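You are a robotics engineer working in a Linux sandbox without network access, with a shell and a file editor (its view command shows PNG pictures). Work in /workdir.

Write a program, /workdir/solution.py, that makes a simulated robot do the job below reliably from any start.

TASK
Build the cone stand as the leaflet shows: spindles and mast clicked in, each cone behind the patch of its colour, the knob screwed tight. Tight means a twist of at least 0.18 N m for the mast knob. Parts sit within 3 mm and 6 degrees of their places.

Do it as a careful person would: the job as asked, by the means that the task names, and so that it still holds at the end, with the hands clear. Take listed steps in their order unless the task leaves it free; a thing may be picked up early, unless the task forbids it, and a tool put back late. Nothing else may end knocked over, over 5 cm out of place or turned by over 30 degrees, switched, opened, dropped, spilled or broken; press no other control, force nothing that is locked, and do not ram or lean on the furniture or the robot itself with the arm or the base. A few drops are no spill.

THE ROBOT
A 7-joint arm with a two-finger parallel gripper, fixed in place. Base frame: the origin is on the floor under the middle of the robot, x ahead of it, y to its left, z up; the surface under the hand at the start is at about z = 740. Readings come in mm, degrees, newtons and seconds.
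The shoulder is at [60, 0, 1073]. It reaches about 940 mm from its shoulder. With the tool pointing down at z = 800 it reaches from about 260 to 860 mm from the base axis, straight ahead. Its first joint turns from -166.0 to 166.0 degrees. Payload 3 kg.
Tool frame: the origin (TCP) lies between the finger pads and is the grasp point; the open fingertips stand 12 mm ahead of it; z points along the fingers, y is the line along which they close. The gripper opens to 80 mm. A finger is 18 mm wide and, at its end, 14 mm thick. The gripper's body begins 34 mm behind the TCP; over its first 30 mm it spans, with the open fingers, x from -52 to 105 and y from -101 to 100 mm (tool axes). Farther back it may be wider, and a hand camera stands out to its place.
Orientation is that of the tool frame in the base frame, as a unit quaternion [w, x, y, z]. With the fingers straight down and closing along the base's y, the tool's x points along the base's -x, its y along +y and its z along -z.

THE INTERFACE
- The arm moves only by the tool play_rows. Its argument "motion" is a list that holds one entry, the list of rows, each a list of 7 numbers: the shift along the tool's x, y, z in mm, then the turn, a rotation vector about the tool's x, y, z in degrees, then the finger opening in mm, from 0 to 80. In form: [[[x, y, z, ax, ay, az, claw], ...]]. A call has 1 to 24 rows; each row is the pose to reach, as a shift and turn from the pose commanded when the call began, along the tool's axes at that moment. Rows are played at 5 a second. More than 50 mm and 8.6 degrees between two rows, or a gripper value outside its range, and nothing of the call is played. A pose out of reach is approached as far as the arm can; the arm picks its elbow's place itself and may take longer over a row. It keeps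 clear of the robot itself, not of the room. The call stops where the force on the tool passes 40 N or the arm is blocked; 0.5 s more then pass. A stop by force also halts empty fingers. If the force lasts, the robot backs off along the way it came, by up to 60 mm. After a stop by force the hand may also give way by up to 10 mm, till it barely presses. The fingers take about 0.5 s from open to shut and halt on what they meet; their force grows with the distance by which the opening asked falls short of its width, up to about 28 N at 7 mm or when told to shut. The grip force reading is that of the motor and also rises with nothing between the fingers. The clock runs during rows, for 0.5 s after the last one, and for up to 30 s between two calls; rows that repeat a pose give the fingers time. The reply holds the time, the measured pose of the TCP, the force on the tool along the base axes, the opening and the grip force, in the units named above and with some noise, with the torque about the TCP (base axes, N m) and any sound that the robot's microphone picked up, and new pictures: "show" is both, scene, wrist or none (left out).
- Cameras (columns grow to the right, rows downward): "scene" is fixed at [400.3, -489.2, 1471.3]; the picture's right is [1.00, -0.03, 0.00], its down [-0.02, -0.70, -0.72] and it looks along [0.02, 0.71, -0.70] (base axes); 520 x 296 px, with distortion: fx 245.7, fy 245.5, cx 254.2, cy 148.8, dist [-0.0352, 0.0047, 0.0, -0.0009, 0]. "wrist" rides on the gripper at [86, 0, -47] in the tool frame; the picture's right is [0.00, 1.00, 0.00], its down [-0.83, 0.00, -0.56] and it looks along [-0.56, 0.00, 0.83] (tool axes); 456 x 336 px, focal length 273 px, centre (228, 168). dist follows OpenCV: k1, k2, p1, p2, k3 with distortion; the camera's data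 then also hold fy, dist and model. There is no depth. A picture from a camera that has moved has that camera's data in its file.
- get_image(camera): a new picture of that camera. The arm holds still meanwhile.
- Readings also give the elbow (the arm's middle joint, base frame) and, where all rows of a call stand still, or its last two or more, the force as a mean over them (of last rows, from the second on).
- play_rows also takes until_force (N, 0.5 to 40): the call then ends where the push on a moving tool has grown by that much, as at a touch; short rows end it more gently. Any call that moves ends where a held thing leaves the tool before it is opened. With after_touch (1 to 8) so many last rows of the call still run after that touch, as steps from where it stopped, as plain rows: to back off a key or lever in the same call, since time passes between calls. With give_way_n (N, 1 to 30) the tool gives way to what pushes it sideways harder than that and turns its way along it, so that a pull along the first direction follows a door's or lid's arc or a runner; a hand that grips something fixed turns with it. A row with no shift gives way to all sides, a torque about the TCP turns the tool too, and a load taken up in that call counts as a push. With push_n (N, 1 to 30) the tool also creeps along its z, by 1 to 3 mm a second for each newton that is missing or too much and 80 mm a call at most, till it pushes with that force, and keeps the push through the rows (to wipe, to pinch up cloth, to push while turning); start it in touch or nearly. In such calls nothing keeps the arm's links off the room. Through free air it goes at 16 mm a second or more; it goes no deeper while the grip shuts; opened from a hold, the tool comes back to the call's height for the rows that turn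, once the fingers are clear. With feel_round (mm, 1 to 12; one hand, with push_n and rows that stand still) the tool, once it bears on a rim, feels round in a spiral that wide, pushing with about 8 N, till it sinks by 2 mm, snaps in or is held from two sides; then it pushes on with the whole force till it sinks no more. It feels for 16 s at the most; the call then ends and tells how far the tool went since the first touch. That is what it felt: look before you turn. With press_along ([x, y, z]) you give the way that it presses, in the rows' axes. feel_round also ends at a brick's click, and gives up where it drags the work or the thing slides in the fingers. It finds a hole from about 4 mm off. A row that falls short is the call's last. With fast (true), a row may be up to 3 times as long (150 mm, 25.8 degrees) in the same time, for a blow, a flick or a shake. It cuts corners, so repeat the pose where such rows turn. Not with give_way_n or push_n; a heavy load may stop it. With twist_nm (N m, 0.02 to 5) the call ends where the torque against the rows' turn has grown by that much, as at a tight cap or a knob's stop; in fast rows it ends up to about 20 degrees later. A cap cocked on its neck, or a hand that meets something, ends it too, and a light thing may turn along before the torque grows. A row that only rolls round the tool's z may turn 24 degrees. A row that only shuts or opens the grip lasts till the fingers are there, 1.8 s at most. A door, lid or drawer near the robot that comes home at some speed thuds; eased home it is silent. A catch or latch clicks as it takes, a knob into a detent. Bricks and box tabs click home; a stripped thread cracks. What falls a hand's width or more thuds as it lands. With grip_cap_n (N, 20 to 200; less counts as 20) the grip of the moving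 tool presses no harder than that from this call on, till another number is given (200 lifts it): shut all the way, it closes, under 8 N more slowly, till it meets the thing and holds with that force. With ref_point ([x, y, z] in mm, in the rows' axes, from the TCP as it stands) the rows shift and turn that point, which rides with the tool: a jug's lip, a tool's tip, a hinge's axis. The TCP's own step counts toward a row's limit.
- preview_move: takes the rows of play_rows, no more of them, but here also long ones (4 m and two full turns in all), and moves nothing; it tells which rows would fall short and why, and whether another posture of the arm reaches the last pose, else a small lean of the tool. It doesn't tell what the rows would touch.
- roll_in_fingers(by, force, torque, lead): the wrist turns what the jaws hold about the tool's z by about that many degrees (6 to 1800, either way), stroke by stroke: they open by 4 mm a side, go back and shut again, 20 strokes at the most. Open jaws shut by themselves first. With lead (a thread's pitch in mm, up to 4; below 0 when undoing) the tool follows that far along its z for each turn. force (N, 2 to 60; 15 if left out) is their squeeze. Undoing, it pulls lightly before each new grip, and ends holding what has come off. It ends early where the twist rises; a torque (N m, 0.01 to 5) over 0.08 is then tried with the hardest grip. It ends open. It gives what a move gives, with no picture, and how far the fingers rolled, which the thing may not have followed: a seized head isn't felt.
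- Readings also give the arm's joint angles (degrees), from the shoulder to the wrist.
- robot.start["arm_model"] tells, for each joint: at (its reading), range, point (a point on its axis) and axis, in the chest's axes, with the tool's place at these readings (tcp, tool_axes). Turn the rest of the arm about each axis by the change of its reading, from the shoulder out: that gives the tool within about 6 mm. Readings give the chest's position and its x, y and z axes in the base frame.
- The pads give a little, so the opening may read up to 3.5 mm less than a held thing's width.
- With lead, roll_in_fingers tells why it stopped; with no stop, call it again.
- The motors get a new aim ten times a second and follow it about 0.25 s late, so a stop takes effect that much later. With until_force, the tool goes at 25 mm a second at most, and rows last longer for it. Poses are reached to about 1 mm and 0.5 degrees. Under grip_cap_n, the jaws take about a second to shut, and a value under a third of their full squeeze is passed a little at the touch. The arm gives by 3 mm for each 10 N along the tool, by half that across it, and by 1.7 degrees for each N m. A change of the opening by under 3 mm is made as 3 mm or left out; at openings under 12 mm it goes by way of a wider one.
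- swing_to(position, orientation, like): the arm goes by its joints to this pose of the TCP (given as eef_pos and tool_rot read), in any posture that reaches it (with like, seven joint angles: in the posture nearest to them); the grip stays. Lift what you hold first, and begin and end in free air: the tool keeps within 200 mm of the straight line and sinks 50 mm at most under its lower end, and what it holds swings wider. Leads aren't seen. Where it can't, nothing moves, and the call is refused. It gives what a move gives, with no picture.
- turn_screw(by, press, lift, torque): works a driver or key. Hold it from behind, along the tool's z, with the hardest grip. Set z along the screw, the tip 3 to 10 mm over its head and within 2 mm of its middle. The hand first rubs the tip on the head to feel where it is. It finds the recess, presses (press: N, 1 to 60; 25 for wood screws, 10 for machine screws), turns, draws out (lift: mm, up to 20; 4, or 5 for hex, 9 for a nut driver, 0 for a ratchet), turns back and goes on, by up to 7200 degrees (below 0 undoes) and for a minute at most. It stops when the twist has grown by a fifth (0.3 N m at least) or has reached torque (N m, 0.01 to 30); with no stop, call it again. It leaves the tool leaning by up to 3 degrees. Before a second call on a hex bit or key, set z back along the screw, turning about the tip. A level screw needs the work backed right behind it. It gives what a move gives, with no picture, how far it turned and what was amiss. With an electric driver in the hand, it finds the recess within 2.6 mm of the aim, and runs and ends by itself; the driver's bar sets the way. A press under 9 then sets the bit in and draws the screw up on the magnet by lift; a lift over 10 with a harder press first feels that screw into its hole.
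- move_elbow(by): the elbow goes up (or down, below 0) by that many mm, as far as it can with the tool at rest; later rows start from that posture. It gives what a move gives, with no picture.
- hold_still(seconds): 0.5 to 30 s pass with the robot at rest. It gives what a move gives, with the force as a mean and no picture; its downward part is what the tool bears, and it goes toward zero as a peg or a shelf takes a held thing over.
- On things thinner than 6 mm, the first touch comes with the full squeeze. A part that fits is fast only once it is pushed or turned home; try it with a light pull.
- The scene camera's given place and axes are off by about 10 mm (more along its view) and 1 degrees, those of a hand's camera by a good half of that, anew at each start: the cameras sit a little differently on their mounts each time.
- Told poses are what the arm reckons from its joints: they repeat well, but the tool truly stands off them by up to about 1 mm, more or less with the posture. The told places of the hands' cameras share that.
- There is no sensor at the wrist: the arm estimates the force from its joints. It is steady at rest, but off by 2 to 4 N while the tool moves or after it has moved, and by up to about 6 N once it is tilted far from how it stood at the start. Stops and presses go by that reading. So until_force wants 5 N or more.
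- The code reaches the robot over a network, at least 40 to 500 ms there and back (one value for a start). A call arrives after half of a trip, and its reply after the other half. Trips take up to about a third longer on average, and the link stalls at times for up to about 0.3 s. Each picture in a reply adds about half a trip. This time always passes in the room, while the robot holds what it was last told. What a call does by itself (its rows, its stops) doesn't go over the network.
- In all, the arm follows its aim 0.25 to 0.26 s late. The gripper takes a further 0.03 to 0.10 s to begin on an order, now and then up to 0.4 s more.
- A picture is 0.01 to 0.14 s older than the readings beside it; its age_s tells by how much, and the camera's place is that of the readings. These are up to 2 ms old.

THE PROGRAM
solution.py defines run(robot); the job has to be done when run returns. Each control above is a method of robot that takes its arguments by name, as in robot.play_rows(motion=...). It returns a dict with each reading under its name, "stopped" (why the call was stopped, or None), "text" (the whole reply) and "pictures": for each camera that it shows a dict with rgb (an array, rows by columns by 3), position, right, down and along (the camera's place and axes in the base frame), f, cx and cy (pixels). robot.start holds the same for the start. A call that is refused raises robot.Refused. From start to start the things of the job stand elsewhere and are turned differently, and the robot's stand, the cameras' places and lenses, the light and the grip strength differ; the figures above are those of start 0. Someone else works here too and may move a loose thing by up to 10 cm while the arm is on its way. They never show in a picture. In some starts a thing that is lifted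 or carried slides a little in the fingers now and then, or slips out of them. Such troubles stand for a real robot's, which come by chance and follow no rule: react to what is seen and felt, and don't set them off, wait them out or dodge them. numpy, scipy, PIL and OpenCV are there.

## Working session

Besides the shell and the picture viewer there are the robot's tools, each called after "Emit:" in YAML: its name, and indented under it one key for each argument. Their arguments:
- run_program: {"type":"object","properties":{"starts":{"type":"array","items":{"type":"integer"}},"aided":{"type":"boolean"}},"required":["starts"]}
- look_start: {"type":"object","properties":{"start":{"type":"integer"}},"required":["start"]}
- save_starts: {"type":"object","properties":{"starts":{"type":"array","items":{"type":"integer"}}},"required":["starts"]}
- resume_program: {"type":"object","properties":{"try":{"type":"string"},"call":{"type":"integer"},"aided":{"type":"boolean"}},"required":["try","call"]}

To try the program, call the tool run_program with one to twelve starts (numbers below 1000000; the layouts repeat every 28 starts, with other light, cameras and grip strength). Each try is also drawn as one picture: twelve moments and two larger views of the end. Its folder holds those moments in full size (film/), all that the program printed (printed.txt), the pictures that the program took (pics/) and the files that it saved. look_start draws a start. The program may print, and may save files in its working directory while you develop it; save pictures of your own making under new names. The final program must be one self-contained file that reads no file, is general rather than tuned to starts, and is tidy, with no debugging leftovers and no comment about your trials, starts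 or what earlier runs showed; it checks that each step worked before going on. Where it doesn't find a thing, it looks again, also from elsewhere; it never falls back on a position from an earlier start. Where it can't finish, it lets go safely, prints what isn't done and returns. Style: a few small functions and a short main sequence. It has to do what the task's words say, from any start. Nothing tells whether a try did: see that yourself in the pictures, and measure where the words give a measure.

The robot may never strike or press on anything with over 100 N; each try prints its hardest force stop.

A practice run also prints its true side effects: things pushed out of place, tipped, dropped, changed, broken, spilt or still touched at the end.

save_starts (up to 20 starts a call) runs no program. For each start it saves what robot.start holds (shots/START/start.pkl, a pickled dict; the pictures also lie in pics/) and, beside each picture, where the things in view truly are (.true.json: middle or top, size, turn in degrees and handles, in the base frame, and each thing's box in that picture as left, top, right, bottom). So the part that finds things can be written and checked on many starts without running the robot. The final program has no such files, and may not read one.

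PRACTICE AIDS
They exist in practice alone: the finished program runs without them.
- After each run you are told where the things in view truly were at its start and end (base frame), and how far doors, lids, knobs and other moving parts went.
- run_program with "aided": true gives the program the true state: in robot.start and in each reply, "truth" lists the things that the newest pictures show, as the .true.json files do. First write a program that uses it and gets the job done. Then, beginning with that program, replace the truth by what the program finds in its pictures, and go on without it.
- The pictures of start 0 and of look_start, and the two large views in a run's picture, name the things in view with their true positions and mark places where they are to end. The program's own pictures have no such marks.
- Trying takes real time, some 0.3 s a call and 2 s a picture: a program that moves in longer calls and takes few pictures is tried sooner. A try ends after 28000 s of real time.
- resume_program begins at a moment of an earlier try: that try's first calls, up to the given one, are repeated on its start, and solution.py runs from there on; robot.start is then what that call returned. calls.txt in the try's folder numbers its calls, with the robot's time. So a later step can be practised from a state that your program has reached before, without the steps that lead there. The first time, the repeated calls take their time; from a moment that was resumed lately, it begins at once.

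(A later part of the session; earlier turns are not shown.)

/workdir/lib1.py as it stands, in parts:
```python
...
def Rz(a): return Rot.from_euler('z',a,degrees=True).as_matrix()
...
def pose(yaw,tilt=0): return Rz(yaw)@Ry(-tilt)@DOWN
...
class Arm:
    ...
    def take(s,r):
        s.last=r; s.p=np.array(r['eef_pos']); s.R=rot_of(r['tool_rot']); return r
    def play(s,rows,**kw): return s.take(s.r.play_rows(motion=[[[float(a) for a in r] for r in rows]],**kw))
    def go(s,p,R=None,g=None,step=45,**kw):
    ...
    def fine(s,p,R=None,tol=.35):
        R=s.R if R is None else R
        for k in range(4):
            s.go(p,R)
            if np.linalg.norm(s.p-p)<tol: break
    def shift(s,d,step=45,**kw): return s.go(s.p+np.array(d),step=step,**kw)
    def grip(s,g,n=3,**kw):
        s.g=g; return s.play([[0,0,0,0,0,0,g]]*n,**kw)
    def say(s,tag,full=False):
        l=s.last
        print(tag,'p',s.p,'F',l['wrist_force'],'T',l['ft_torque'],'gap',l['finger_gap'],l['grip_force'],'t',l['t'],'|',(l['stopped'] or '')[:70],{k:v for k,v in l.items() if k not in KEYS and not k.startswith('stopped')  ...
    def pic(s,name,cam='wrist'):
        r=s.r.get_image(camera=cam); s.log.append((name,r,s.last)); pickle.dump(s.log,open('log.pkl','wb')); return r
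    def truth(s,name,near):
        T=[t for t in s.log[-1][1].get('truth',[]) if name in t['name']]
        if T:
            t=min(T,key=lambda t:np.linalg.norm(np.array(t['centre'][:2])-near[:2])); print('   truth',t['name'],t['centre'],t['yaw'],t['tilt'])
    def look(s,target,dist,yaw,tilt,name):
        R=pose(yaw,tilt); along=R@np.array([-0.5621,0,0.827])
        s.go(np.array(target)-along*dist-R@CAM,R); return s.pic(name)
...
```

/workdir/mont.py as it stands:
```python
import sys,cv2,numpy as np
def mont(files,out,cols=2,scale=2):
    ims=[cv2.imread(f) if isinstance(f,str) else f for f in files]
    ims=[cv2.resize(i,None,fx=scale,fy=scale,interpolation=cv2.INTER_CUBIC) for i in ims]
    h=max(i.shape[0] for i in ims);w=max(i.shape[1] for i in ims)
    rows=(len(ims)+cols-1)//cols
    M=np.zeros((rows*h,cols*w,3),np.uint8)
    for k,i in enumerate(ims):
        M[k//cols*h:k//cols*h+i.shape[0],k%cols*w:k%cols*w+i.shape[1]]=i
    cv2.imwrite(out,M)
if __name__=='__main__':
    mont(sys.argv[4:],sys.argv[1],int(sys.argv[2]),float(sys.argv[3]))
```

```bash
cd /workdir; sed -e "s/{'stops so far[^}]*}//" runs/007_start1/printed.txt | cut -c1-230 | head -52; cd runs/007_start1; python3 - <<'E'
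import pickle,sys,cv2
sys.path.insert(0,'/workdir')
from mont import mont
L=pickle.load(open('log.pkl','rb'))
D={l[0]:l[1]['pictures']['wrist']['rgb'][:,:,::-1] for l in L}
mont([D[k] for k in 'dheld0 dover0 din0 ddone0 dheld1 dover1 dheld2 dheld3 hheld0 hover0 hin0 hdone3'.split()],'/workdir/v/a.png',4,1)
E
```

```text
shut p [662.1 363.3 852. ] F [2.2, 2.9, -2.2] T [-0.34, 0.11, -0.18] gap 0.0 29.2 t 153.4 |  {}
touch p [662.4 363.1 848.2] F [1.9, 2.8, -2.0] T [-0.42, 0.02, -0.12] gap 0.0 29.3 t 154.9 | stopped in row 4: the force on the tool changed by as much as was aske {}
press p [663.5 363.5 846.9] F [-0.8, 1.0, 12.2] T [-0.42, 0.04, -0.24] gap 0.0 29.5 t 157.6 |  {'heard': 'snap'}
down p [298.5 505.4 761.9] F [1.1, 1.0, -1.2] T [-0.15, 0.01, 0.0] gap 72.1 0.0 t 166.1 |  {}
grip p [298.5 505.4 762. ] F [0.8, 0.4, 1.4] T [-0.18, 0.05, -0.02] gap 55.1 38.3 t 167.6 |  {}
   truth cone dish [298.0, 504.0, 782.0] -45.0 0
over p [552.7 153.5 852.2] F [0.4, 1.2, -1.4] T [-0.2, -0.04, 0.01] gap 55.1 37.7 t 175.8 |  {}
   truth cone dish [552.0, 153.0, 843.0] -27.0 0
touch p [553.1 153.3 806.1] F [0.8, 0.7, 0.5] T [-0.19, -0.06, -0.12] gap 55.1 38.3 t 179.9 |  {}
   truth cone dish [553.0, 153.0, 796.0] -27.0 0
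open p [553.2 153.3 806.2] F [0.9, 0.6, 0.6] T [-0.17, -0.05, -0.12] gap 70.0 0.1 t 181.6 |  {}
   truth cone dish [552.0, 153.0, 774.0] -29.0 0
down p [254.4 356.9 760.8] F [1.8, 2.0, -1.4] T [-0.19, 0.15, -0.1] gap 73.1 0.0 t 189.5 |  {}
grip p [254.4 356.9 760.8] F [1.8, 2.0, -1.4] T [-0.18, 0.15, -0.06] gap 54.7 38.3 t 191.0 |  {}
   truth cone dish [255.0, 357.0, 781.0] 101.0 16
over p [586.2 215.9 852.8] F [0.7, 0.9, 0.0] T [-0.25, 0.02, -0.09] gap 54.7 38.3 t 200.6 |  {}
   truth cone dish [587.0, 217.0, 844.0] 119.0 17
touch p [586.3 215.8 849. ] F [0.5, 0.0, 1.7] T [-0.13, -0.02, -0.08] gap 54.7 37.9 t 202.3 | stopped in row 4: the force on the tool changed by as much as was aske {}
feel p [584.3 213.7 800.5] F [-0.5, 0.4, -0.9] T [-0.16, 0.04, -0.03] gap 55.1 37.8 t 210.7 | stopped in row 3: it sank and bears again, or is held from two sides;  {'the tool went since the first touch': [-2.0, -2.0, -48.6]}
   truth cone dish [584.0, 215.0, 791.0] 119.0 14
open p [584.4 213.7 800.5] F [-0.6, 0.4, -1.3] T [-0.15, 0.04, -0.01] gap 70.0 0.1 t 212.4 |  {}
   truth cone dish [585.0, 215.0, 774.0] 117.0 0
down p [381.9 351.2 760.5] F [0.2, 0.1, 1.1] T [-0.02, 0.14, -0.12] gap 73.1 0.2 t 219.3 |  {}
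grip p [382.4 351.3 761.5] F [-0.4, 1.9, 3.1] T [-0.26, -0.06, -0.08] gap 0.0 30.1 t 220.5 | stopped in row 2: the force on the tool passed its limit at 102 N (the 
   truth cone dish [401.0, 334.0, 744.0] 32.0 0
over p [631.3 300.3 852.2] F [0.6, 0.8, -1.2] T [-0.22, -0.01, -0.23] gap 0.0 29.9 t 228.1 |  
   truth cone dish [585.0, 215.0, 774.0] 117.0 0
touch p [631.6 300.  846.9] F [-0.4, 0.6, -0.7] T [-0.29, -0.03, -0.05] gap 0.0 29.4 t 229.8 | stopped in row 4: the force on the tool changed by as much as was aske 
feel p [629.5 305.5 847. ] F [-2.5, 0.1, 4.3] T [-0.08, -0.15, -0.21] gap 0.0 29.9 t 247.1 |  {'the tool went since the first touch': [-2.4, 5.3, 0.0], 'stops so far': '1, the hardest at 102 N'}
   truth cone dish [585.0, 215.0, 774.0] 117.0 0
open p [628.5 305.6 847. ] F [0.5, 1.1, -2.2] T [0.01, -0.11, -0.15] gap 70.0 0.1 t 249.8 |  
   truth cone dish [585.0, 215.0, 774.0] 117.0 0
down p [210.5 526.7 760.5] F [-0.3, -0.8, 6.1] T [-0.39, 0.08, -0.14] gap 73.1 0.0 t 258.0 |  
grip p [210.5 527.3 760.4] F [0.4, 0.9, 6.0] T [-0.15, -0.02, -0.04] gap 53.4 38.2 t 259.4 |  
   truth cone dish [215.0, 530.0, 779.0] 29.0 14
over p [662.5 363.2 851.9] F [1.3, 0.9, -0.7] T [0.0, -0.02, -0.13] gap 53.4 38.1 t 268.5 |  
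   truth cone dish [666.0, 369.0, 842.0] 46.0 13
touch p [662.7 363.3 849.1] F [1.9, 1.5, -0.1] T [-0.07, 0.09, -0.1] gap 53.4 38.0 t 270.1 | stopped in row 4: the force on the tool changed by as much as was aske 
feel p [658.5 357.5 800.5] F [2.0, -1.6, 0.1] T [0.09, -0.02, -0.27] gap 53.4 38.2 t 285.4 | stopped in row 3: it sank and bears again, or is held from two sides;  {'the tool went since the first touch': [-4.4, -5.8, -48.6], 'stop
   truth cone dish [661.0, 363.0, 791.0] 46.0 14
open p [658.5 357.5 800.5] F [2.0, -1.4, -0.2] T [0.09, -0.02, -0.26] gap 70.4 0.1 t 287.0 |  
   truth cone dish [662.0, 362.0, 774.0] 45.0 0
grip p [359.7 536.3 778.1] F [0.1, -0.3, -0.8] T [-0.01, 0.15, -0.13] gap 23.5 38.0 t 296.0 |  
   truth cone holder [359.0, 535.0, 795.0] -133.0 0
over p [553.1 153.5 868.2] F [0.1, 1.6, -1.6] T [-0.05, -0.09, -0.37] gap 23.5 37.8 t 306.0 |  
   truth cone holder [553.0, 153.0, 856.0] -116.0 0
touch p [552.8 153.8 804.8] F [1.2, 0.8, -1.6] T [-0.13, 0.13, -0.18] gap 23.5 37.9 t 311.3 |  
   truth cone holder [552.0, 153.0, 792.0] -116.0 0
open p [552.9 153.6 804.5] F [1.1, 0.5, -1.4] T [-0.06, 0.12, -0.19] gap 45.6 0.1 t 312.9 |  
   truth cone holder [552.0, 153.0, 790.0] -116.0 0
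grip p [411.8 551.  777.7] F [-0.1, 2.0, -0.5] T [-0.34, -0.07, -0.28] gap 23.8 37.9 t 324.8 |  
   truth cone holder [411.0, 550.0, 795.0] -138.0 0
```

View /workdir/v/a.png

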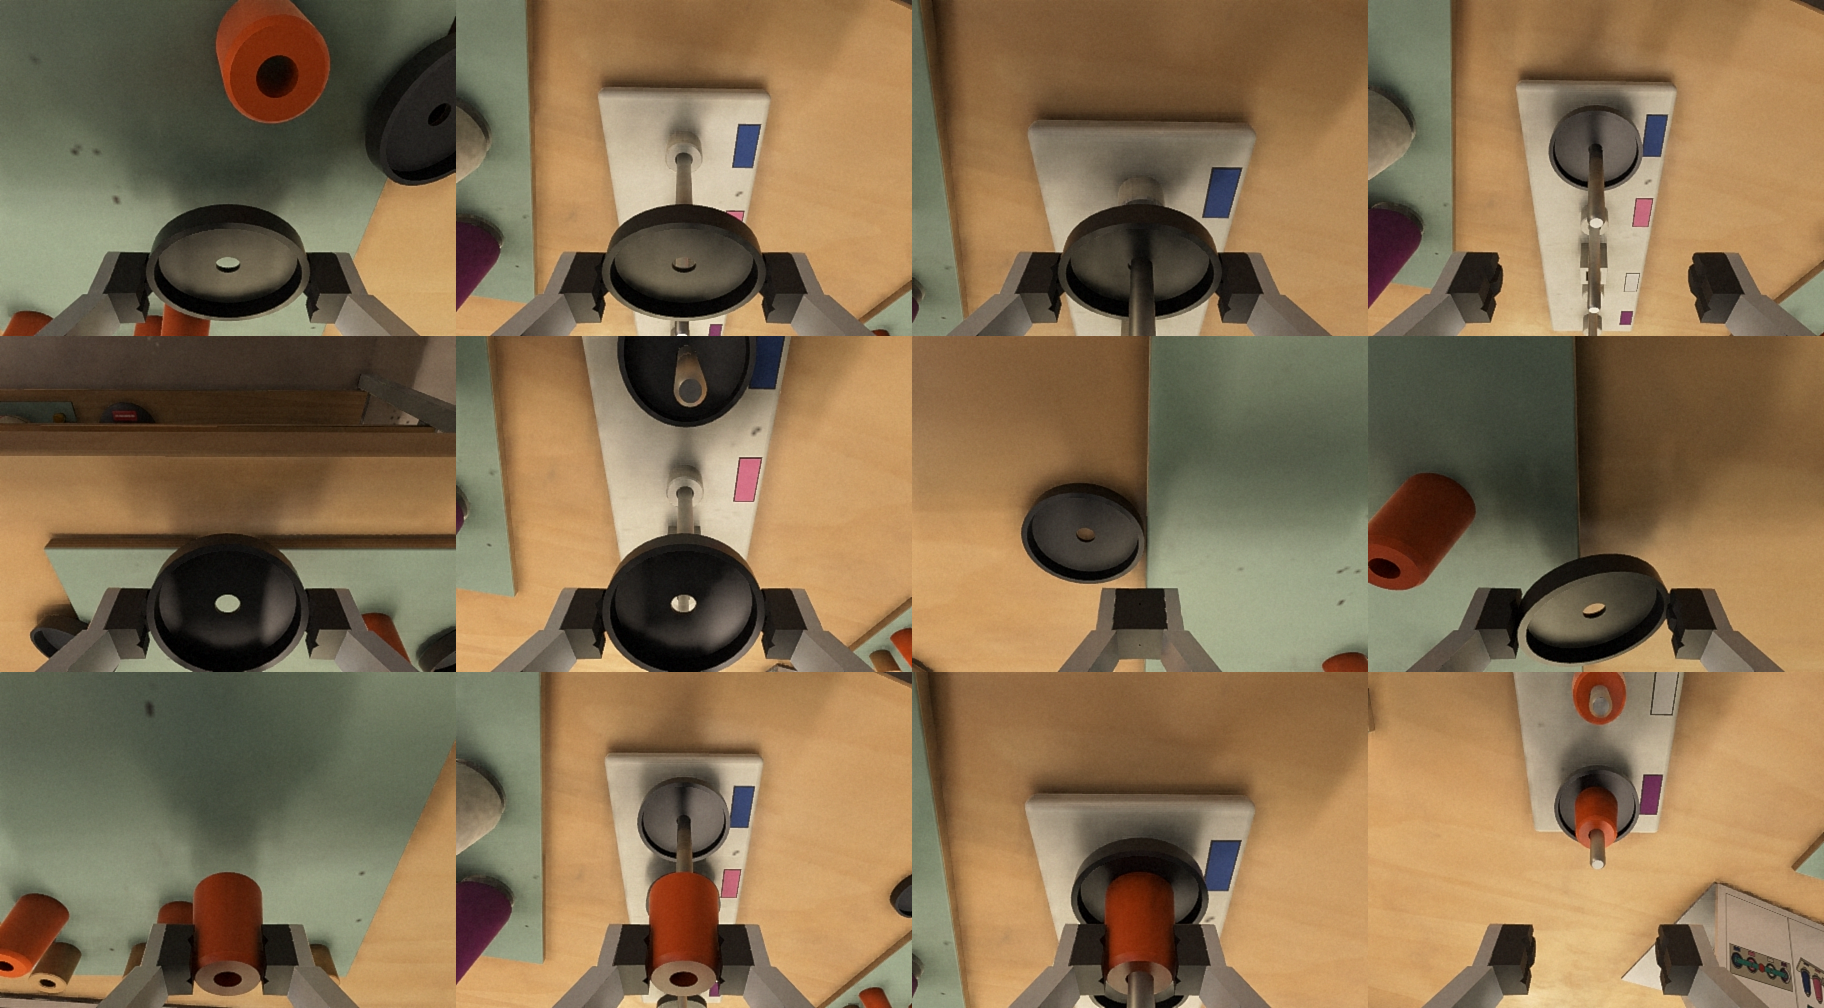

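```bash
cd /workdir
cat lib1.py > solution.py; cat >> solution.py <<'E'
def run(robot):
    a=Arm(robot)
    B=np.array([607.56,258.35,0]); ax=Rz(-117.39)@[1,0,0]
    H=[B+ax*x for x in (118,48,-48,-118)]
    r=robot.preview_move(motion=[[[0,0,-50,0,0,0,50],[-600,0,0,0,0,0,50]]]); print(r)
    r=robot.preview_move(motion=[[[0,0,-50,0,0,0,50],[0,0,-50,0,0,200,50]]]); print(r)
    a.go([650,200,1020],pose(40),g=60)
    for k,(c,h,yaw,yaw2,tilt) in enumerate([([675,80.6],H[2],0,62.6,0),([743,153.6],H[3],0,62.6,0),([755.8,30.4],H[0],170,190,-30),([809,92.6],H[1],170,200,-30)]):
        if k==2: a.go([650,100,1030],pose(100))
        R=pose(yaw,tilt); s=np.r_[c,0]
        a.go(s+Z*990,R,g=60); a.go(s+Z*860,R); a.fine(s+Z*828,R); a.grip(0); a.say('grip')
        a.shift(Z*30); a.pic(f'cheld{k}'); a.truth('overlock',a.p); a.go([*a.p[:2],990])
        R=pose(yaw2,tilt)
        a.go(h+Z*990,R); a.fine(h+Z*(834+80+5),R); a.say('over'); a.pic(f'cover{k}'); a.truth('overlock',a.p)
        a.go(h+Z*845,step=4,until_force=6); a.say('touch')
        a.pic(f'cin{k}'); a.truth('overlock',a.p)
        a.grip(60); a.say('open'); a.shift(Z*70); a.pic(f'cdone{k}'); a.truth('overlock',a.p); a.go([*a.p[:2],1000])
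    a.go([700,170,1030],pose(120))
    m=np.array([825.9,176.8,0]); R=pose(47.3,20)
    a.go(m+Z*980,R,g=40); a.fine(m+Z*903,R); a.grip(0); a.say('grip'); a.shift(Z*50); a.say('lift'); a.pic('mheld'); a.truth('mast',a.p)
    a.go([*(m[:2]*.9),1050]); R=pose(62.61,20); a.go(B+Z*1050,R); a.fine(B+Z*(780+155+5),R); a.say('over'); a.pic('mover'); a.truth('mast',a.p)
    a.go(B+Z*890,step=3,until_force=6); a.say('touch')
    if a.p[2]>930:
        a.play([[0,0,0,0,0,0,0]]*3,push_n=8,feel_round=3,press_along=[float(x) for x in a.R.T@-Z]); a.say('feel')
    for F in (12,20,30):
        a.play([[0,0,0,0,0,0,0]]*8,push_n=F,press_along=[float(x) for x in a.R.T@-Z]); a.say(f'push{F}')
        if a.last.get('heard'): break
    a.pic('min'); a.truth('mast',a.p)
    a.grip(40); a.say('open'); a.shift(Z*60); a.pic('mdone'); a.truth('mast',a.p)
    a.go([*a.p[:2],1030]); a.go([720,0,1030],pose(47.3))
    b=np.array([827.3,1.2,0]); R=pose(47.31)
    a.go(b+Z*850,R,g=40); a.fine(b+Z*762,R); a.grip(0); a.say('grip'); a.shift(Z*30); a.pic('bheld'); a.truth('bar',a.p)
    a.go([750,0,1000]); R=pose(62.61); a.go(B+Z*1000,R); a.fine(B+Z*(939+14+5),R); a.say('over'); a.pic('bover'); a.truth('bar',a.p)
    a.go(B+Z*925,step=2,until_force=6); a.say('touch'); a.pic('bin'); a.truth('bar',a.p)
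    if a.p[2]>937:
        a.play([[0,0,0,0,0,0,0]]*3,push_n=8,feel_round=3); a.say('feel')
    a.grip(40); a.say('open'); a.shift(Z*60); a.pic('bdone'); a.truth('bar',a.p)
    kn=np.array([658.9,-4,0]); R=pose(30)
    a.go(kn+Z*1000,R,g=50); a.go(kn+Z*800,R);a.fine(kn+Z*767,R); a.grip(0); a.say('grip'); a.shift(Z*30); a.pic('kheld'); a.truth('knob',a.p)
    a.go(kn+Z*1000); a.go(B+Z*1000); a.fine(B+Z*(939+19+5),R); a.say('over'); a.pic('kover'); a.truth('knob',a.p)
    a.go(B+Z*940,step=1.5,until_force=5); a.say('touch'); a.pic('kin'); a.truth('knob',a.p)
E
```

```text
(no output)
```

Emit:
resume_program:
  try: "runs/007_start1"
  call: 270
  aided: true

```text
start 1: the program ran to its end; ended at 580 s after 153 calls; force stops 1, the hardest at 135 N; side effects: creel knob is still touched; picture: runs/008_start1/film.png
truly, at the start (base frame, mm): cone stand base middle [607.0, 258.0, 760.0], turned -118.0 degrees; cone dish middle [211.0, 527.0, 750.0], turned 40.0 degrees; cone holder middle [412.0, 550.0, 765.0], turned -139.0 degrees; overlock cone middle [743.0, 153.0, 798.0], turned -43.0 degrees; cone dish middle [255.0, 357.0, 752.0], turned 101.0 degrees; cone holder middle [360.0, 535.0, 765.0], turned -132.0 degrees; overlock cone middle [675.0, 80.0, 798.0], turned -43.0 degrees; cone dish middle [299.0, 504.0, 752.0], turned -45.0 degrees; cone holder middle [242.0, 463.0, 765.0], turned -150.0 degrees; overlock cone middle [809.0, 92.0, 798.0], turned -43.0 degrees; cone dish middle [382.0, 350.0, 750.0], turned 45.0 degrees; cone holder middle [467.0, 488.0, 765.0], turned -7.0 degrees; overlock cone middle [756.0, 30.0, 798.0], turned 82.0 degrees; thread guide bar middle [827.0, 0.0, 754.0], turned 47.0 degrees; square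 mast middle [826.0, 176.0, 840.0], turned -43.0 degrees; mast knob middle [659.0, -5.0, 758.0], turned -43.0 degrees
truly, at the end (base frame, mm): cone stand base middle [607.0, 258.0, 760.0], turned -118.0 degrees; cone dish middle [662.0, 362.0, 774.0], turned 63.0 degrees; cone holder middle [412.0, 549.0, 765.0], turned -138.0 degrees; overlock cone middle [661.0, 363.0, 823.0], turned 20.0 degrees; cone dish middle [585.0, 215.0, 774.0], turned 118.0 degrees; cone holder middle [359.0, 534.0, 765.0], turned -132.0 degrees; overlock cone middle [629.0, 301.0, 823.0], turned 20.0 degrees; cone dish middle [553.0, 153.0, 774.0], turned -27.0 degrees; cone holder middle [242.0, 458.0, 765.0], turned -151.0 degrees; overlock cone middle [585.0, 215.0, 823.0], turned -13.0 degrees; cone dish middle [629.0, 300.0, 774.0], turned 62.0 degrees; cone holder middle [467.0, 487.0, 765.0], turned -7.0 degrees; overlock cone middle [554.0, 152.0, 823.0], turned 102.0 degrees; thread guide bar middle [607.0, 258.0, 926.0], turned 63.0 degrees; square mast middle [607.0, 258.0, 848.0], turned -28.0 degrees; mast knob middle [607.0, 258.0, 949.0], turned -43.0 degrees
 177.3 903.5] F [-0.5, -0.2, -2.5] T [0.0, -0.21, -0.12] gap 11.9 38.2 t 511.0 |  {'stops so far': '1, the hardest at 135 N'}
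lift p [826.  177.5 952.7] F [-0.3, 0.7, -0.8] T [-0.2, -0.08, -0.12] gap 11.9 38.0 t 512.1 |  {'stops so far': '1, the hardest at 135 N'}
over p [607.3 258.3 940. ] F [2.3, 0.4, -2.0] T [-0.01, -0.02, -0.01] gap 11.9 38.3 t 519.0 |  {'stops so far': '1, the hardest at 135 N'}
touch p [608.1 258.4 919. ] F [-0.4, 0.3, 0.9] T [-0.14, 0.0, -0.15] gap 11.9 37.7 t 521.8 | stopped in row 10: the force on the tool changed by as much as was ask {'stops so far': '1, the hardest at 135 N'}
push12 p [607.9 257.7 918. ] F [-1.7, -0.5, 10.0] T [0.09, 0.15, -0.19] gap 11.9 38.0 t 524.1 |  {'stops so far': '1, the hardest at 135 N'}
push20 p [608.  257.6 917.9] F [-2.5, -0.7, 20.1] T [0.04, 0.29, -0.28] gap 11.9 37.7 t 526.3 |  {'stops so far': '1, the hardest at 135 N'}
push30 p [608.7 257.3 918. ] F [-5.5, -1.9, 30.6] T [0.1, 0.34, -0.21] gap 11.9 37.9 t 528.6 |  {'stops so far': '1, the hardest at 135 N'}
open p [609.2 257.2 918.3] F [0.9, 0.8, -0.4] T [-0.22, 0.08, -0.1] gap 40.1 0.1 t 531.2 |  {'stops so far': '1, the hardest at 135 N'}
grip p [826.8   1.8 761.8] F [-0.4, 1.8, -0.7] T [-0.19, -0.3, -0.16] gap 17.7 38.2 t 544.2 |  {'stops so far': '1, the hardest at 135 N'}
   truth thread guide bar [827.0, 1.0, 784.0] 47.0 0
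over p [608.1 258.9 958.4] F [-0.6, 1.8, -1.1] T [-0.13, -0.18, -0.47] gap 17.7 38.4 t 552.5 |  {'stops so far': '1, the hardest at 135 N'}
   truth thread guide bar [608.0, 258.0, 951.0] 63.0 0
touch p [607.4 259.  933.9] F [-0.5, 1.6, -0.2] T [0.0, -0.07, -0.15] gap 17.7 38.5 t 556.4 | stopped in row 15: the force on the tool changed by as much as was ask {'stops so far': '1, the hardest at 135 N'}
   truth thread guide bar [607.0, 258.0, 926.0] 63.0 0
open p [607.5 258.9 933.9] F [-0.5, 1.5, -0.6] T [0.01, -0.07, -0.13] gap 39.8 0.0 t 558.1 |  {'stops so far': '1, the hardest at 135 N'}
   truth thread guide bar [607.0, 258.0, 926.0] 63.0 0
grip p [658.8  -4.1 766.7] F [0.4, 1.4, -0.7] T [-0.26, -0.06, -0.14] gap 28.6 37.8 t 569.3 |  {'stops so far': '1, the hardest at 135 N'}
over p [607.8 258.2 963. ] F [1.7, 2.0, -1.8] T [-0.29, 0.07, -0.22] gap 28.6 38.2 t 577.5 |  {'stops so far': '1, the hardest at 135 N'}
touch p [607.7 257.8 957.1] F [1.9, 1.8, -0.7] T [-0.18, 0.06, -0.14] gap 28.6 38.0 t 579.5 | stopped in row 6: the force on the tool changed by as much as was aske {'stops so far': '1, the hardest at 135 N'}
```

```bash
cd /workdir; sed -e "s/{'stops so far[^}]*}//" runs/008_start1/printed.txt | cut -c1-420 | head -42; head -3 runs/007_start1/calls.txt; tail -2 runs/007_start1/calls.txt; tail -2 runs/006_start1/calls.txt; tail -2 runs/008_start1/calls.txt;  cd runs/008_start1; python3 - <<'E'
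import pickle,sys,cv2
sys.path.insert(0,'/workdir')
from mont import mont
L=pickle.load(open('log.pkl','rb'))
D={l[0]:l[1]['pictures']['wrist']['rgb'][:,:,::-1] for l in L}
mont([D[k] for k in 'cheld0 cover1 cheld2 cdone3 mheld mover mdone bheld bover bdone kheld kin'.split()],'/workdir/v/a.png',4,1)
E
```

```text
{'stopped': None, 'text': 'would fall short: row 2 (row 2: the arm is stretched; short by 514.0 mm and 0.0 degrees; no clear posture reaches the last pose from here)', 'would fall short': 'row 2 (row 2: the arm is stretched; short by 514.0 mm and 0.0 degrees; no clear posture reaches the last pose from here)', 'truth': [{'name': 'cone stand base', 'centre': [607.0, 258.0, 760.0], 'size': [304.0, 100.0, 40.0], 'yaw': 
{'stopped': None, 'text': 'would fall short: row 2 (row 2: joint 7 at its end (1 is at the shoulder); short by 0.0 mm and 21.0 degrees; another posture of the arm reaches the last pose)', 'would fall short': 'row 2 (row 2: joint 7 at its end (1 is at the shoulder); short by 0.0 mm and 21.0 degrees; another posture of the arm reaches the last pose)', 'truth': [{'name': 'cone stand base', 'centre': [607.0, 258.0, 760.0
grip p [675.4  80.4 827.8] F [1.0, 1.6, 0.3] T [0.04, 0.01, -0.21] gap 39.8 37.9 t 405.8 |  
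   truth overlock cone [676.0, 80.0, 828.0] -43.0 0
over p [629.7 300.3 919.6] F [-0.1, 2.4, -1.5] T [-0.2, -0.12, -0.19] gap 39.8 37.4 t 414.1 |  
   truth overlock cone [630.0, 300.0, 890.0] 20.0 0
touch p [629.7 301.  852.7] F [1.6, 0.6, 0.2] T [-0.18, 0.27, -0.14] gap 39.4 37.9 t 418.9 | stopped in row 19: the force on the tool changed by as much as was ask 
   truth overlock cone [629.0, 301.0, 823.0] 20.0 0
open p [629.7 301.  852.6] F [2.1, 0.8, -0.9] T [-0.18, 0.25, -0.15] gap 59.5 0.0 t 420.5 |  
   truth overlock cone [629.0, 301.0, 823.0] 20.0 0
grip p [743.  153.5 827.8] F [0.3, 1.3, -3.6] T [-0.06, -0.13, -0.2] gap 39.8 38.6 t 428.8 |  
   truth overlock cone [743.0, 153.0, 827.0] -43.0 0
over p [662.7 362.8 919.4] F [-1.3, 1.7, -1.5] T [-0.26, -0.28, -0.16] gap 39.8 37.7 t 437.1 |  
   truth overlock cone [663.0, 364.0, 889.0] 20.0 0
touch p [661.2 363.2 852.7] F [-0.4, 0.4, -1.0] T [-0.19, -0.22, -0.1] gap 39.8 37.9 t 441.8 | stopped in row 19: the force on the tool changed by as much as was ask 
   truth overlock cone [662.0, 364.0, 823.0] 20.0 0
open p [661.2 363.2 852.7] F [-0.1, 0.5, -1.7] T [-0.17, -0.24, -0.11] gap 59.8 0.0 t 443.5 |  
   truth overlock cone [661.0, 363.0, 823.0] 20.0 0
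grip p [755.2  31.1 828.4] F [2.3, 0.9, -1.2] T [-0.07, 0.09, 0.07] gap 40.5 37.7 t 456.8 |  
   truth overlock cone [756.0, 30.0, 828.0] 82.0 1
over p [553.5 154.3 919. ] F [1.4, 1.6, -2.9] T [0.11, 0.01, -0.29] gap 40.5 38.0 t 465.2 |  
   truth overlock cone [554.0, 154.0, 889.0] 102.0 1
touch p [552.7 153.2 853. ] F [0.4, 0.9, 0.2] T [-0.14, -0.01, 0.03] gap 40.5 38.2 t 469.9 | stopped in row 19: the force on the tool changed by as much as was ask 
   truth overlock cone [553.0, 153.0, 823.0] 102.0 1
open p [552.8 153.2 853. ] F [0.2, 0.7, -0.3] T [-0.19, -0.02, 0.05] gap 59.5 0.1 t 471.5 |  
   truth overlock cone [553.0, 152.0, 823.0] 102.0 0
grip p [809.2  92.9 828.4] F [-0.5, 0.9, 0.7] T [-0.2, -0.1, -0.21] gap 38.8 38.0 t 482.9 |  
   truth overlock cone [809.0, 93.0, 828.0] -43.0 0
over p [585.  216.4 919.1] F [0.3, 0.5, -1.6] T [-0.03, -0.07, -0.05] gap 38.8 38.3 t 491.2 |  
   truth overlock cone [585.0, 216.0, 889.0] -13.0 1
touch p [584.8 216.  853. ] F [1.3, 3.1, 0.5] T [-0.18, -0.03, -0.06] gap 38.8 38.5 t 495.9 | stopped in row 19: the force on the tool changed by as much as was ask 
   truth overlock cone [585.0, 216.0, 823.0] -13.0 0
open p [584.8 216.  853. ] F [1.0, 2.7, -0.1] T [-0.21, -0.02, -0.05] gap 59.8 0.1 t 497.8 |  
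   truth overlock cone [585.0, 215.0, 823.0] -13.0 0
grip p [826.4 177.3 903.5] F [-0.5, -0.2, -2.5] T [0.0, -0.21, -0.12] gap 11.9 38.2 t 511.0 |  
lift p [826.  177.5 952.7] F [-0.3, 0.7, -0.8] T [-0.2, -0.08, -0.12] gap 11.9 38.0 t 512.1 |  
over p [607.3 258.3 940. ] F [2.3, 0.4, -2.0] T [-0.01, -0.02, -0.01] gap 11.9 38.3 t 519.0 |  
touch p [608.1 258.4 919. ] F [-0.4, 0.3, 0.9] T [-0.14, 0.0, -0.15] gap 11.9 37.7 t 521.8 | stopped in row 10: the force on the tool changed by as much as was ask 
push12 p [607.9 257.7 918. ] F [-1.7, -0.5, 10.0] T [0.09, 0.15, -0.19] gap 11.9 38.0 t 524.1 |  
push20 p [608.  257.6 917.9] F [-2.5, -0.7, 20.1] T [0.04, 0.29, -0.28] gap 11.9 37.7 t 526.3 |  
push30 p [608.7 257.3 918. ] F [-5.5, -1.9, 30.6] T [0.1, 0.34, -0.21] gap 11.9 37.9 t 528.6 |  
open p [609.2 257.2 918.3] F [0.9, 0.8, -0.4] T [-0.22, 0.08, -0.1] gap 40.1 0.1 t 531.2 |  
1 2.2 s play_rows
2 2.4 s get_image
3 4.0 s play_rows
269 391.8 s get_image
270 392.7 s play_rows
99 147.6 s get_image
100 148.5 s play_rows
422 579.5 s play_rows
423 579.7 s get_image
```

View /workdir/v/a.png

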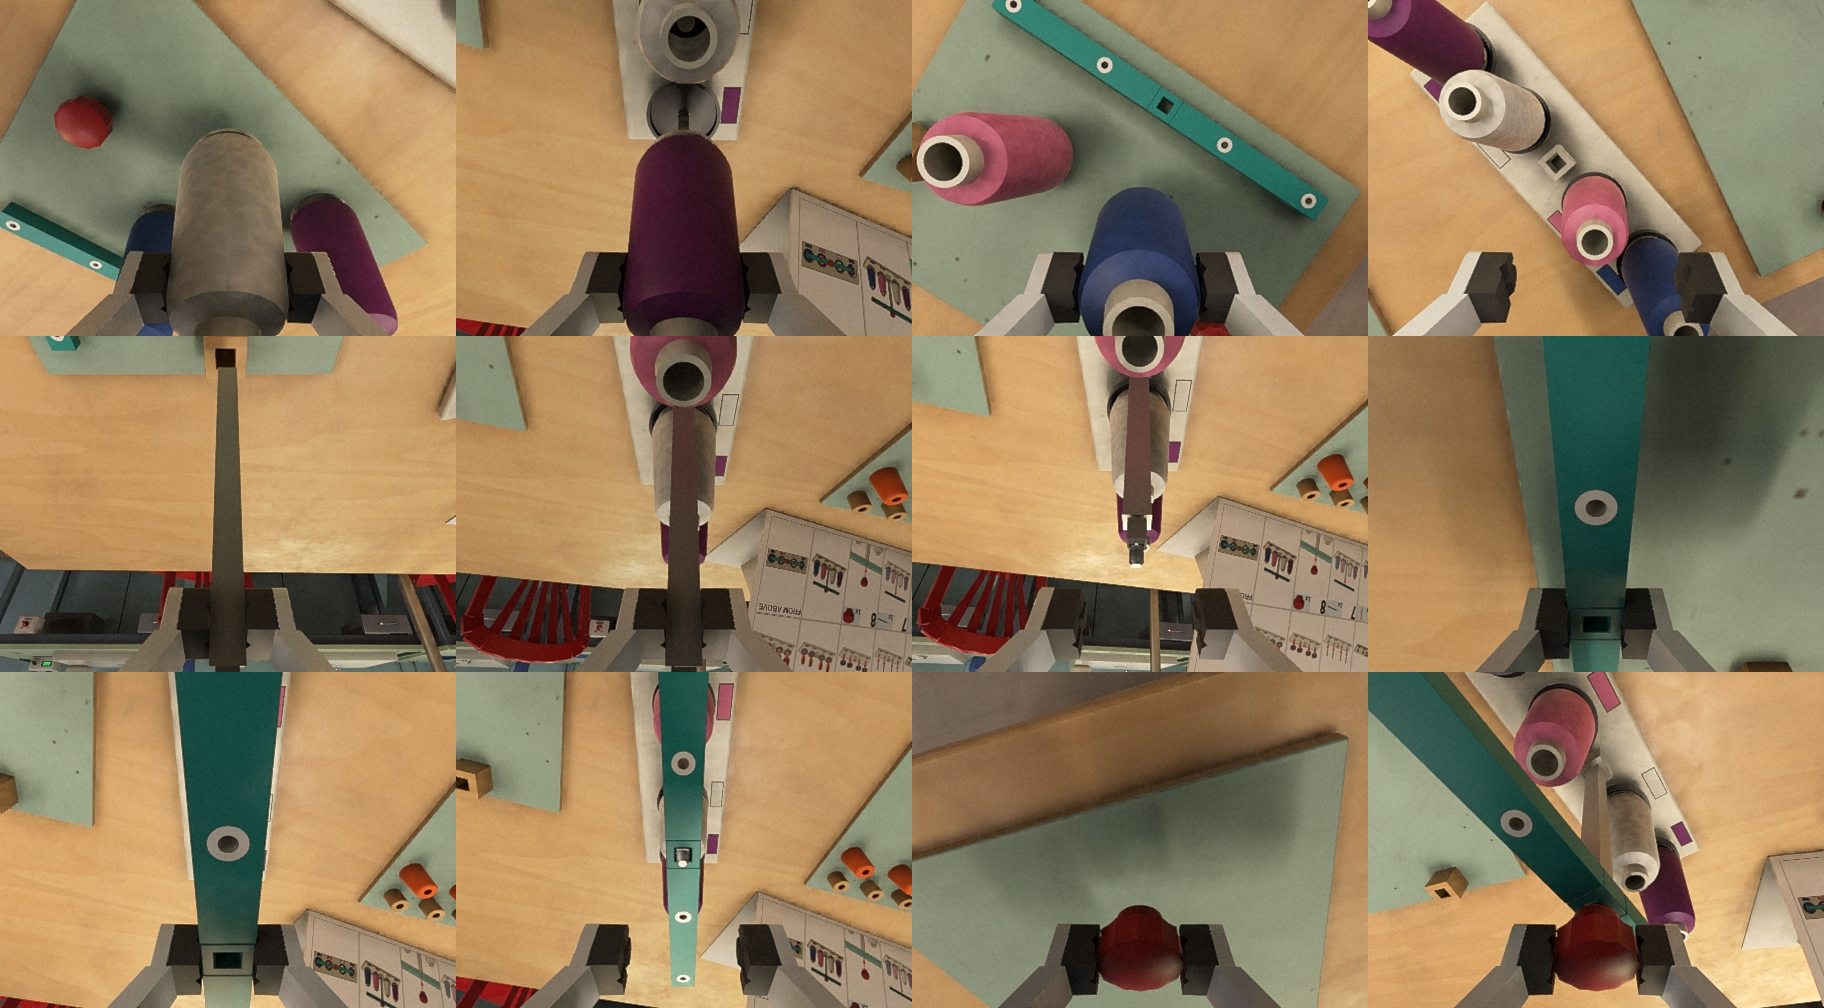

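```bash
cd /workdir
cat lib1.py > solution.py; cat >> solution.py <<'E'
def run(robot):
    a=Arm(robot); a.g=0
    for k in range(4):
        a.take(robot.roll_in_fingers(by=1080,force=15,torque=0.25,lead=1.0)); a.say('roll'); print(a.last['text'].replace('\n',' | ')[300:])
        a.pic(f'r{k}')
        if a.last['stopped']: break
    a.grip(0); a.say('grip')
    for tw in (.2,.3,.4):
        a.play([[0,0,0,0,0,2*k,0] for k in range(1,16)],twist_nm=tw); a.say(f'twist{tw}'); print(Rot.from_matrix(a.R).as_euler('zyx',degrees=True))
        a.take(robot.hold_still(seconds=.5)); a.say('hold')
        a.grip(45); a.say('open'); a.grip(0); a.say('shut')
    a.grip(50); a.shift(Z*60); a.pic('end'); a.truth('base',a.p); a.truth('bar',a.p)
E
```

```text
(no output)
```

Emit:
resume_program:
  try: "runs/008_start1"
  call: 422
  aided: true

```text
start 1: the program ran to its end; ended at 758 s after 22 calls; force stops 0; side effects: none; picture: runs/009_start1/film.png
truly, at the start (base frame, mm): cone stand base middle [607.0, 258.0, 760.0], turned -118.0 degrees; cone dish middle [211.0, 527.0, 750.0], turned 40.0 degrees; cone holder middle [412.0, 550.0, 765.0], turned -139.0 degrees; overlock cone middle [743.0, 153.0, 798.0], turned -43.0 degrees; cone dish middle [255.0, 357.0, 752.0], turned 101.0 degrees; cone holder middle [360.0, 535.0, 765.0], turned -132.0 degrees; overlock cone middle [675.0, 80.0, 798.0], turned -43.0 degrees; cone dish middle [299.0, 504.0, 752.0], turned -45.0 degrees; cone holder middle [242.0, 463.0, 765.0], turned -150.0 degrees; overlock cone middle [809.0, 92.0, 798.0], turned -43.0 degrees; cone dish middle [382.0, 350.0, 750.0], turned 45.0 degrees; cone holder middle [467.0, 488.0, 765.0], turned -7.0 degrees;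 overlock cone middle [756.0, 30.0, 798.0], turned 82.0 degrees; thread guide bar middle [827.0, 0.0, 754.0], turned 47.0 degrees; square mast middle [826.0, 176.0, 840.0], turned -43.0 degrees; mast knob middle [659.0, -5.0, 758.0], turned -43.0 degrees
truly, at the end (base frame, mm): cone stand base middle [607.0, 258.0, 760.0], turned -118.0 degrees; cone holder middle [412.0, 549.0, 765.0], turned -138.0 degrees; overlock cone middle [661.0, 363.0, 823.0], turned 20.0 degrees; cone dish middle [585.0, 215.0, 774.0], turned 118.0 degrees; cone holder middle [359.0, 534.0, 765.0], turned -132.0 degrees; overlock cone middle [629.0, 301.0, 823.0], turned 20.0 degrees; cone dish middle [553.0, 153.0, 774.0], turned -27.0 degrees; cone holder middle [242.0, 458.0, 765.0], turned -151.0 degrees; overlock cone middle [585.0, 215.0, 823.0], turned -13.0 degrees; cone dish middle [629.0, 300.0, 774.0], turned 62.0 degrees; cone holder middle [467.0, 487.0, 765.0], turned -7.0 degrees; overlock cone middle [554.0, 152.0, 823.0], turned 102.0 degrees; thread guide bar middle [607.0, 258.0, 926.0], turned 60.0 degrees; mast knob middle [607.0, 258.0, 943.0], turned -77.0 degrees; cone board middle [761.0, 62.0, 758.0], turned -43.0 degrees; spindle board middle [346.0, 487.0, 755.0], turned -45.0 degrees
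135 N', 'fingers rolled': 267.0, 'strokes': 4}
.9, 1349.9] | chest position: [-0.0, 0.0, 1072.9] | chest axes: [[1.0, 0.0, 0.0], [0.0, 1.0, 0.0], [0.0, 0.0, 1.0]] | stops so far: 1, the hardest at 135 N | fingers rolled: 267.0 | strokes: 4 | stopped: the twist at the wrist rose to the torque asked for
grip p [606.2 257.1 951.1] F [0.4, -0.1, 0.4] T [-0.14, 0.04, -0.17] gap 28.6 38.4 t 738.6 |  {'stops so far': '1, the hardest at 135 N'}
twist0.2 p [606.3 256.9 951.1] F [0.7, 0.5, -0.9] T [-0.18, 0.16, -0.2] gap 28.6 38.0 t 739.9 | stopped in row 4: the torque grew by the amount asked; the commanded p {'stops so far': '1, the hardest at 135 N'}
[ 117.32    1.29 -179.48]
hold p [606.3 256.9 951.1] F [0.7, 0.5, -0.9] T [-0.19, 0.17, -0.22] gap 28.6 38.2 t 741.1 |  {'stops so far': '1, the hardest at 135 N'}
open p [606.3 256.9 951. ] F [0.7, 0.5, -0.9] T [-0.19, 0.18, -0.23] gap 44.5 0.1 t 742.5 |  {'stops so far': '1, the hardest at 135 N'}
shut p [606.3 256.9 951.1] F [0.6, 0.5, -0.7] T [-0.18, 0.19, -0.21] gap 28.6 38.2 t 744.0 |  {'stops so far': '1, the hardest at 135 N'}
twist0.3 p [606.3 256.8 951.1] F [0.7, 0.5, -1.9] T [-0.09, -0.06, -0.13] gap 28.6 38.3 t 745.1 | stopped in row 3: the torque grew by the amount asked; the commanded p {'stops so far': '1, the hardest at 135 N'}
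[ 119.07    1.2  -179.56]
hold p [606.3 256.8 951.1] F [0.8, 0.4, -2.2] T [-0.1, -0.08, -0.15] gap 28.6 37.9 t 746.3 |  {'stops so far': '1, the hardest at 135 N'}
open p [606.3 256.8 951.1] F [0.7, 0.4, -2.2] T [-0.1, -0.08, -0.16] gap 44.5 0.1 t 747.5 |  {'stops so far': '1, the hardest at 135 N'}
shut p [606.3 256.8 951.1] F [0.7, 0.4, -2.2] T [-0.1, -0.08, -0.15] gap 28.6 38.2 t 749.5 |  {'stops so far': '1, the hardest at 135 N'}
twist0.4 p [606.3 256.8 951.1] F [0.8, 0.0, -2.4] T [-0.05, 0.16, 0.01] gap 28.6 38.2 t 750.8 | stopped in row 4: the torque grew by the amount asked; the commanded p {'stops so far': '1, the hardest at 135 N'}
[ 122.25    1.16 -179.49]
hold p [606.3 256.8 951.1] F [0.7, 0.0, -2.4] T [-0.07, 0.15, 0.01] gap 28.6 37.3 t 751.9 |  {'stops so far': '1, the hardest at 135 N'}
open p [606.3 256.8 951.1] F [0.8, 0.0, -2.4] T [-0.04, 0.16, 0.01] gap 44.5 0.1 t 753.4 |  {'stops so far': '1, the hardest at 135 N'}
shut p [606.3 256.8 951.2] F [0.7, 0.0, -2.3] T [-0.05, 0.16, 0.0] gap 28.6 38.1 t 754.8 |  {'stops so far': '1, the hardest at 135 N'}
   truth cone stand base [607.0, 258.0, 760.0] -118.0 0
   truth thread guide bar [607.0, 258.0, 926.0] 60.0 0
```

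```bash
cd /workdir; sed -e "s/'stops so far': '[^']*'//" runs/009_start1/printed.txt | grep -e ^roll -e rolled| sed -e 's/.*chest axes[^|]*|//' | cut -c1-330; tail -24 runs/009_start1/calls.txt | head -8; grep -n "" runs/008_start1/calls.txt | sed -n 352,385p | cut -d: -f2 | tr '\n' ';'; cd runs/009_start1; python3 - <<'E'
import pickle,sys,cv2
sys.path.insert(0,'/workdir')
from mont import mont
L=pickle.load(open('log.pkl','rb'))
mont([l[1]['pictures']['wrist']['rgb'][:,:,::-1] for l in L][-4:],'/workdir/v/a.png',4,1)
for t in L[-1][1]['truth']:
    if 'board' in t['name'] or 'knob' in t['name']: print(t)
E
```

```text
roll p [606.8 257.4 953.5] F [0.1, 1.9, -1.0] T [-0.28, -0.11, 0.01] gap 44.5 0.1 t 641.8 |  {, 'fingers rolled': 1000.0, 'strokes': 7}
 stops so far: 1, the hardest at 135 N | fingers rolled: 1000.0 | strokes: 7
roll p [606.6 256.4 951.2] F [1.0, 2.0, -2.4] T [-0.22, -0.13, -0.25] gap 44.9 0.1 t 702.2 |  {, 'fingers rolled': 910.0, 'strokes': 6}
 stops so far: 1, the hardest at 135 N | fingers rolled: 910.0 | strokes: 6
roll p [606.2 257.1 951. ] F [0.6, -0.2, 0.2] T [-0.13, 0.01, -0.18] gap 44.5 0.0 t 736.9 | the twist at the wrist rose to the torque asked for {, 'fingers rolled': 267.0, 'strokes': 4}
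 stops so far: 1, the hardest at 135 N | fingers rolled: 267.0 | strokes: 4 | stopped: the twist at the wrist rose to the torque asked for
421 577.6 s get_image
422 579.5 s play_rows
423 641.8 s roll_in_fingers
424 642.0 s get_image
425 702.2 s roll_in_fingers
426 702.4 s get_image
427 736.9 s roll_in_fingers
428 737.0 s get_image
352 491.2 s play_rows;353 491.3 s get_image;354 495.9 s play_rows;355 496.0 s get_image;356 497.8 s play_rows;357 499.0 s play_rows;358 499.1 s get_image;359 500.3 s play_rows;360 503.1 s play_rows;361 505.9 s play_rows;362 507.0 s play_rows;363 507.9 s play_rows;364 508.7 s play_rows;365 509.6 s play_rows;366 511.0 s play_rows;367 512.1 s play_rows;368 512.2 s get_image;369 513.7 s play_rows;370 515.2 s play_rows;371 516.4 s play_rows;372 517.3 s play_rows;373 518.1 s play_rows;374 519.0 s play_rows;375 519.2 s get_image;376 521.8 s play_rows;377 524.1 s play_rows;378 526.3 s play_rows;379 528.6 s play_rows;380 528.7 s get_image;381 531.2 s play_rows;382 532.4 s play_rows;383 532.6 s get_image;384 533.7 s play_rows;385 536.5 s play_rows;
```

View /workdir/v/a.png

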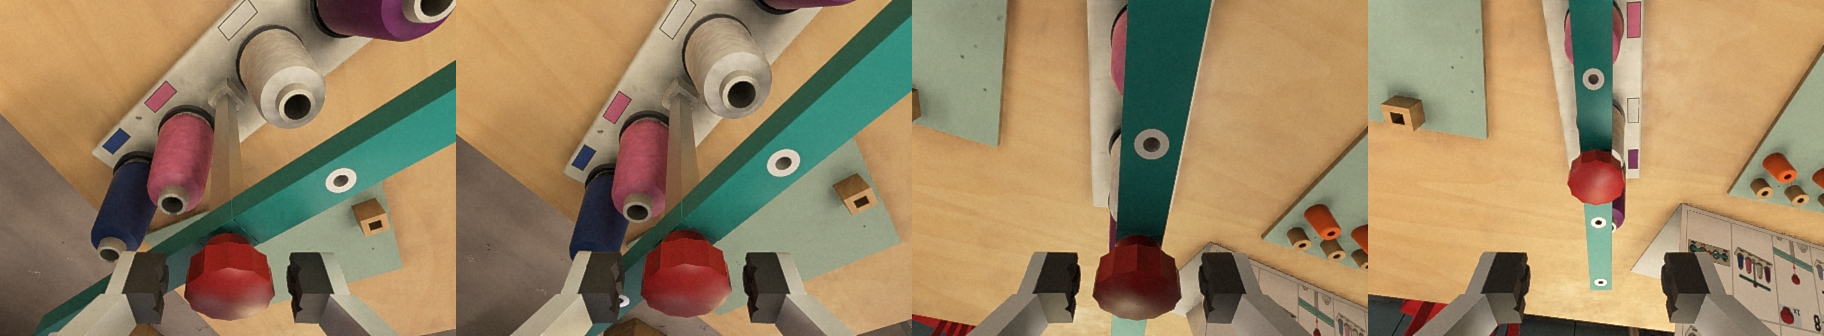

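```bash
cd /workdir
cat lib1.py > solution.py; cat >> solution.py <<'E'
def run(robot):
    a=Arm(robot); a.g=0
    B=np.array([607.56,258.35,0]); R=pose(62.61,20)
    a.pic('m0')
    for z in list(range(932,910,-2)):
        a.go(B+Z*z,R,step=2); a.say(f'z{z}')
        if a.last['wrist_force'][2]>15: break
    a.pic('m1')
    a.grip(40); a.say('open'); a.shift(Z*60); 
    a.look(B+Z*900,200,120,0,'m2');a.look(B+Z*900,200,10,0,'m3')
    a.go(B+Z*980,pose(62.6),g=0); a.fine(B+Z*957); a.shift(-Z*10,step=1,until_force=5); a.say('touch')
    for k in range(12):
        a.play([[0,0,1,0,0,0,0]]); a.say('step')
        if a.last.get('heard') or a.last['wrist_force'][2]>33: break
    a.shift(Z*50); a.grip(80)
    a.look(B+Z*900,200,120,0,'m4');a.look(B+Z*900,200,10,0,'m5')
E
```

```text
(no output)
```

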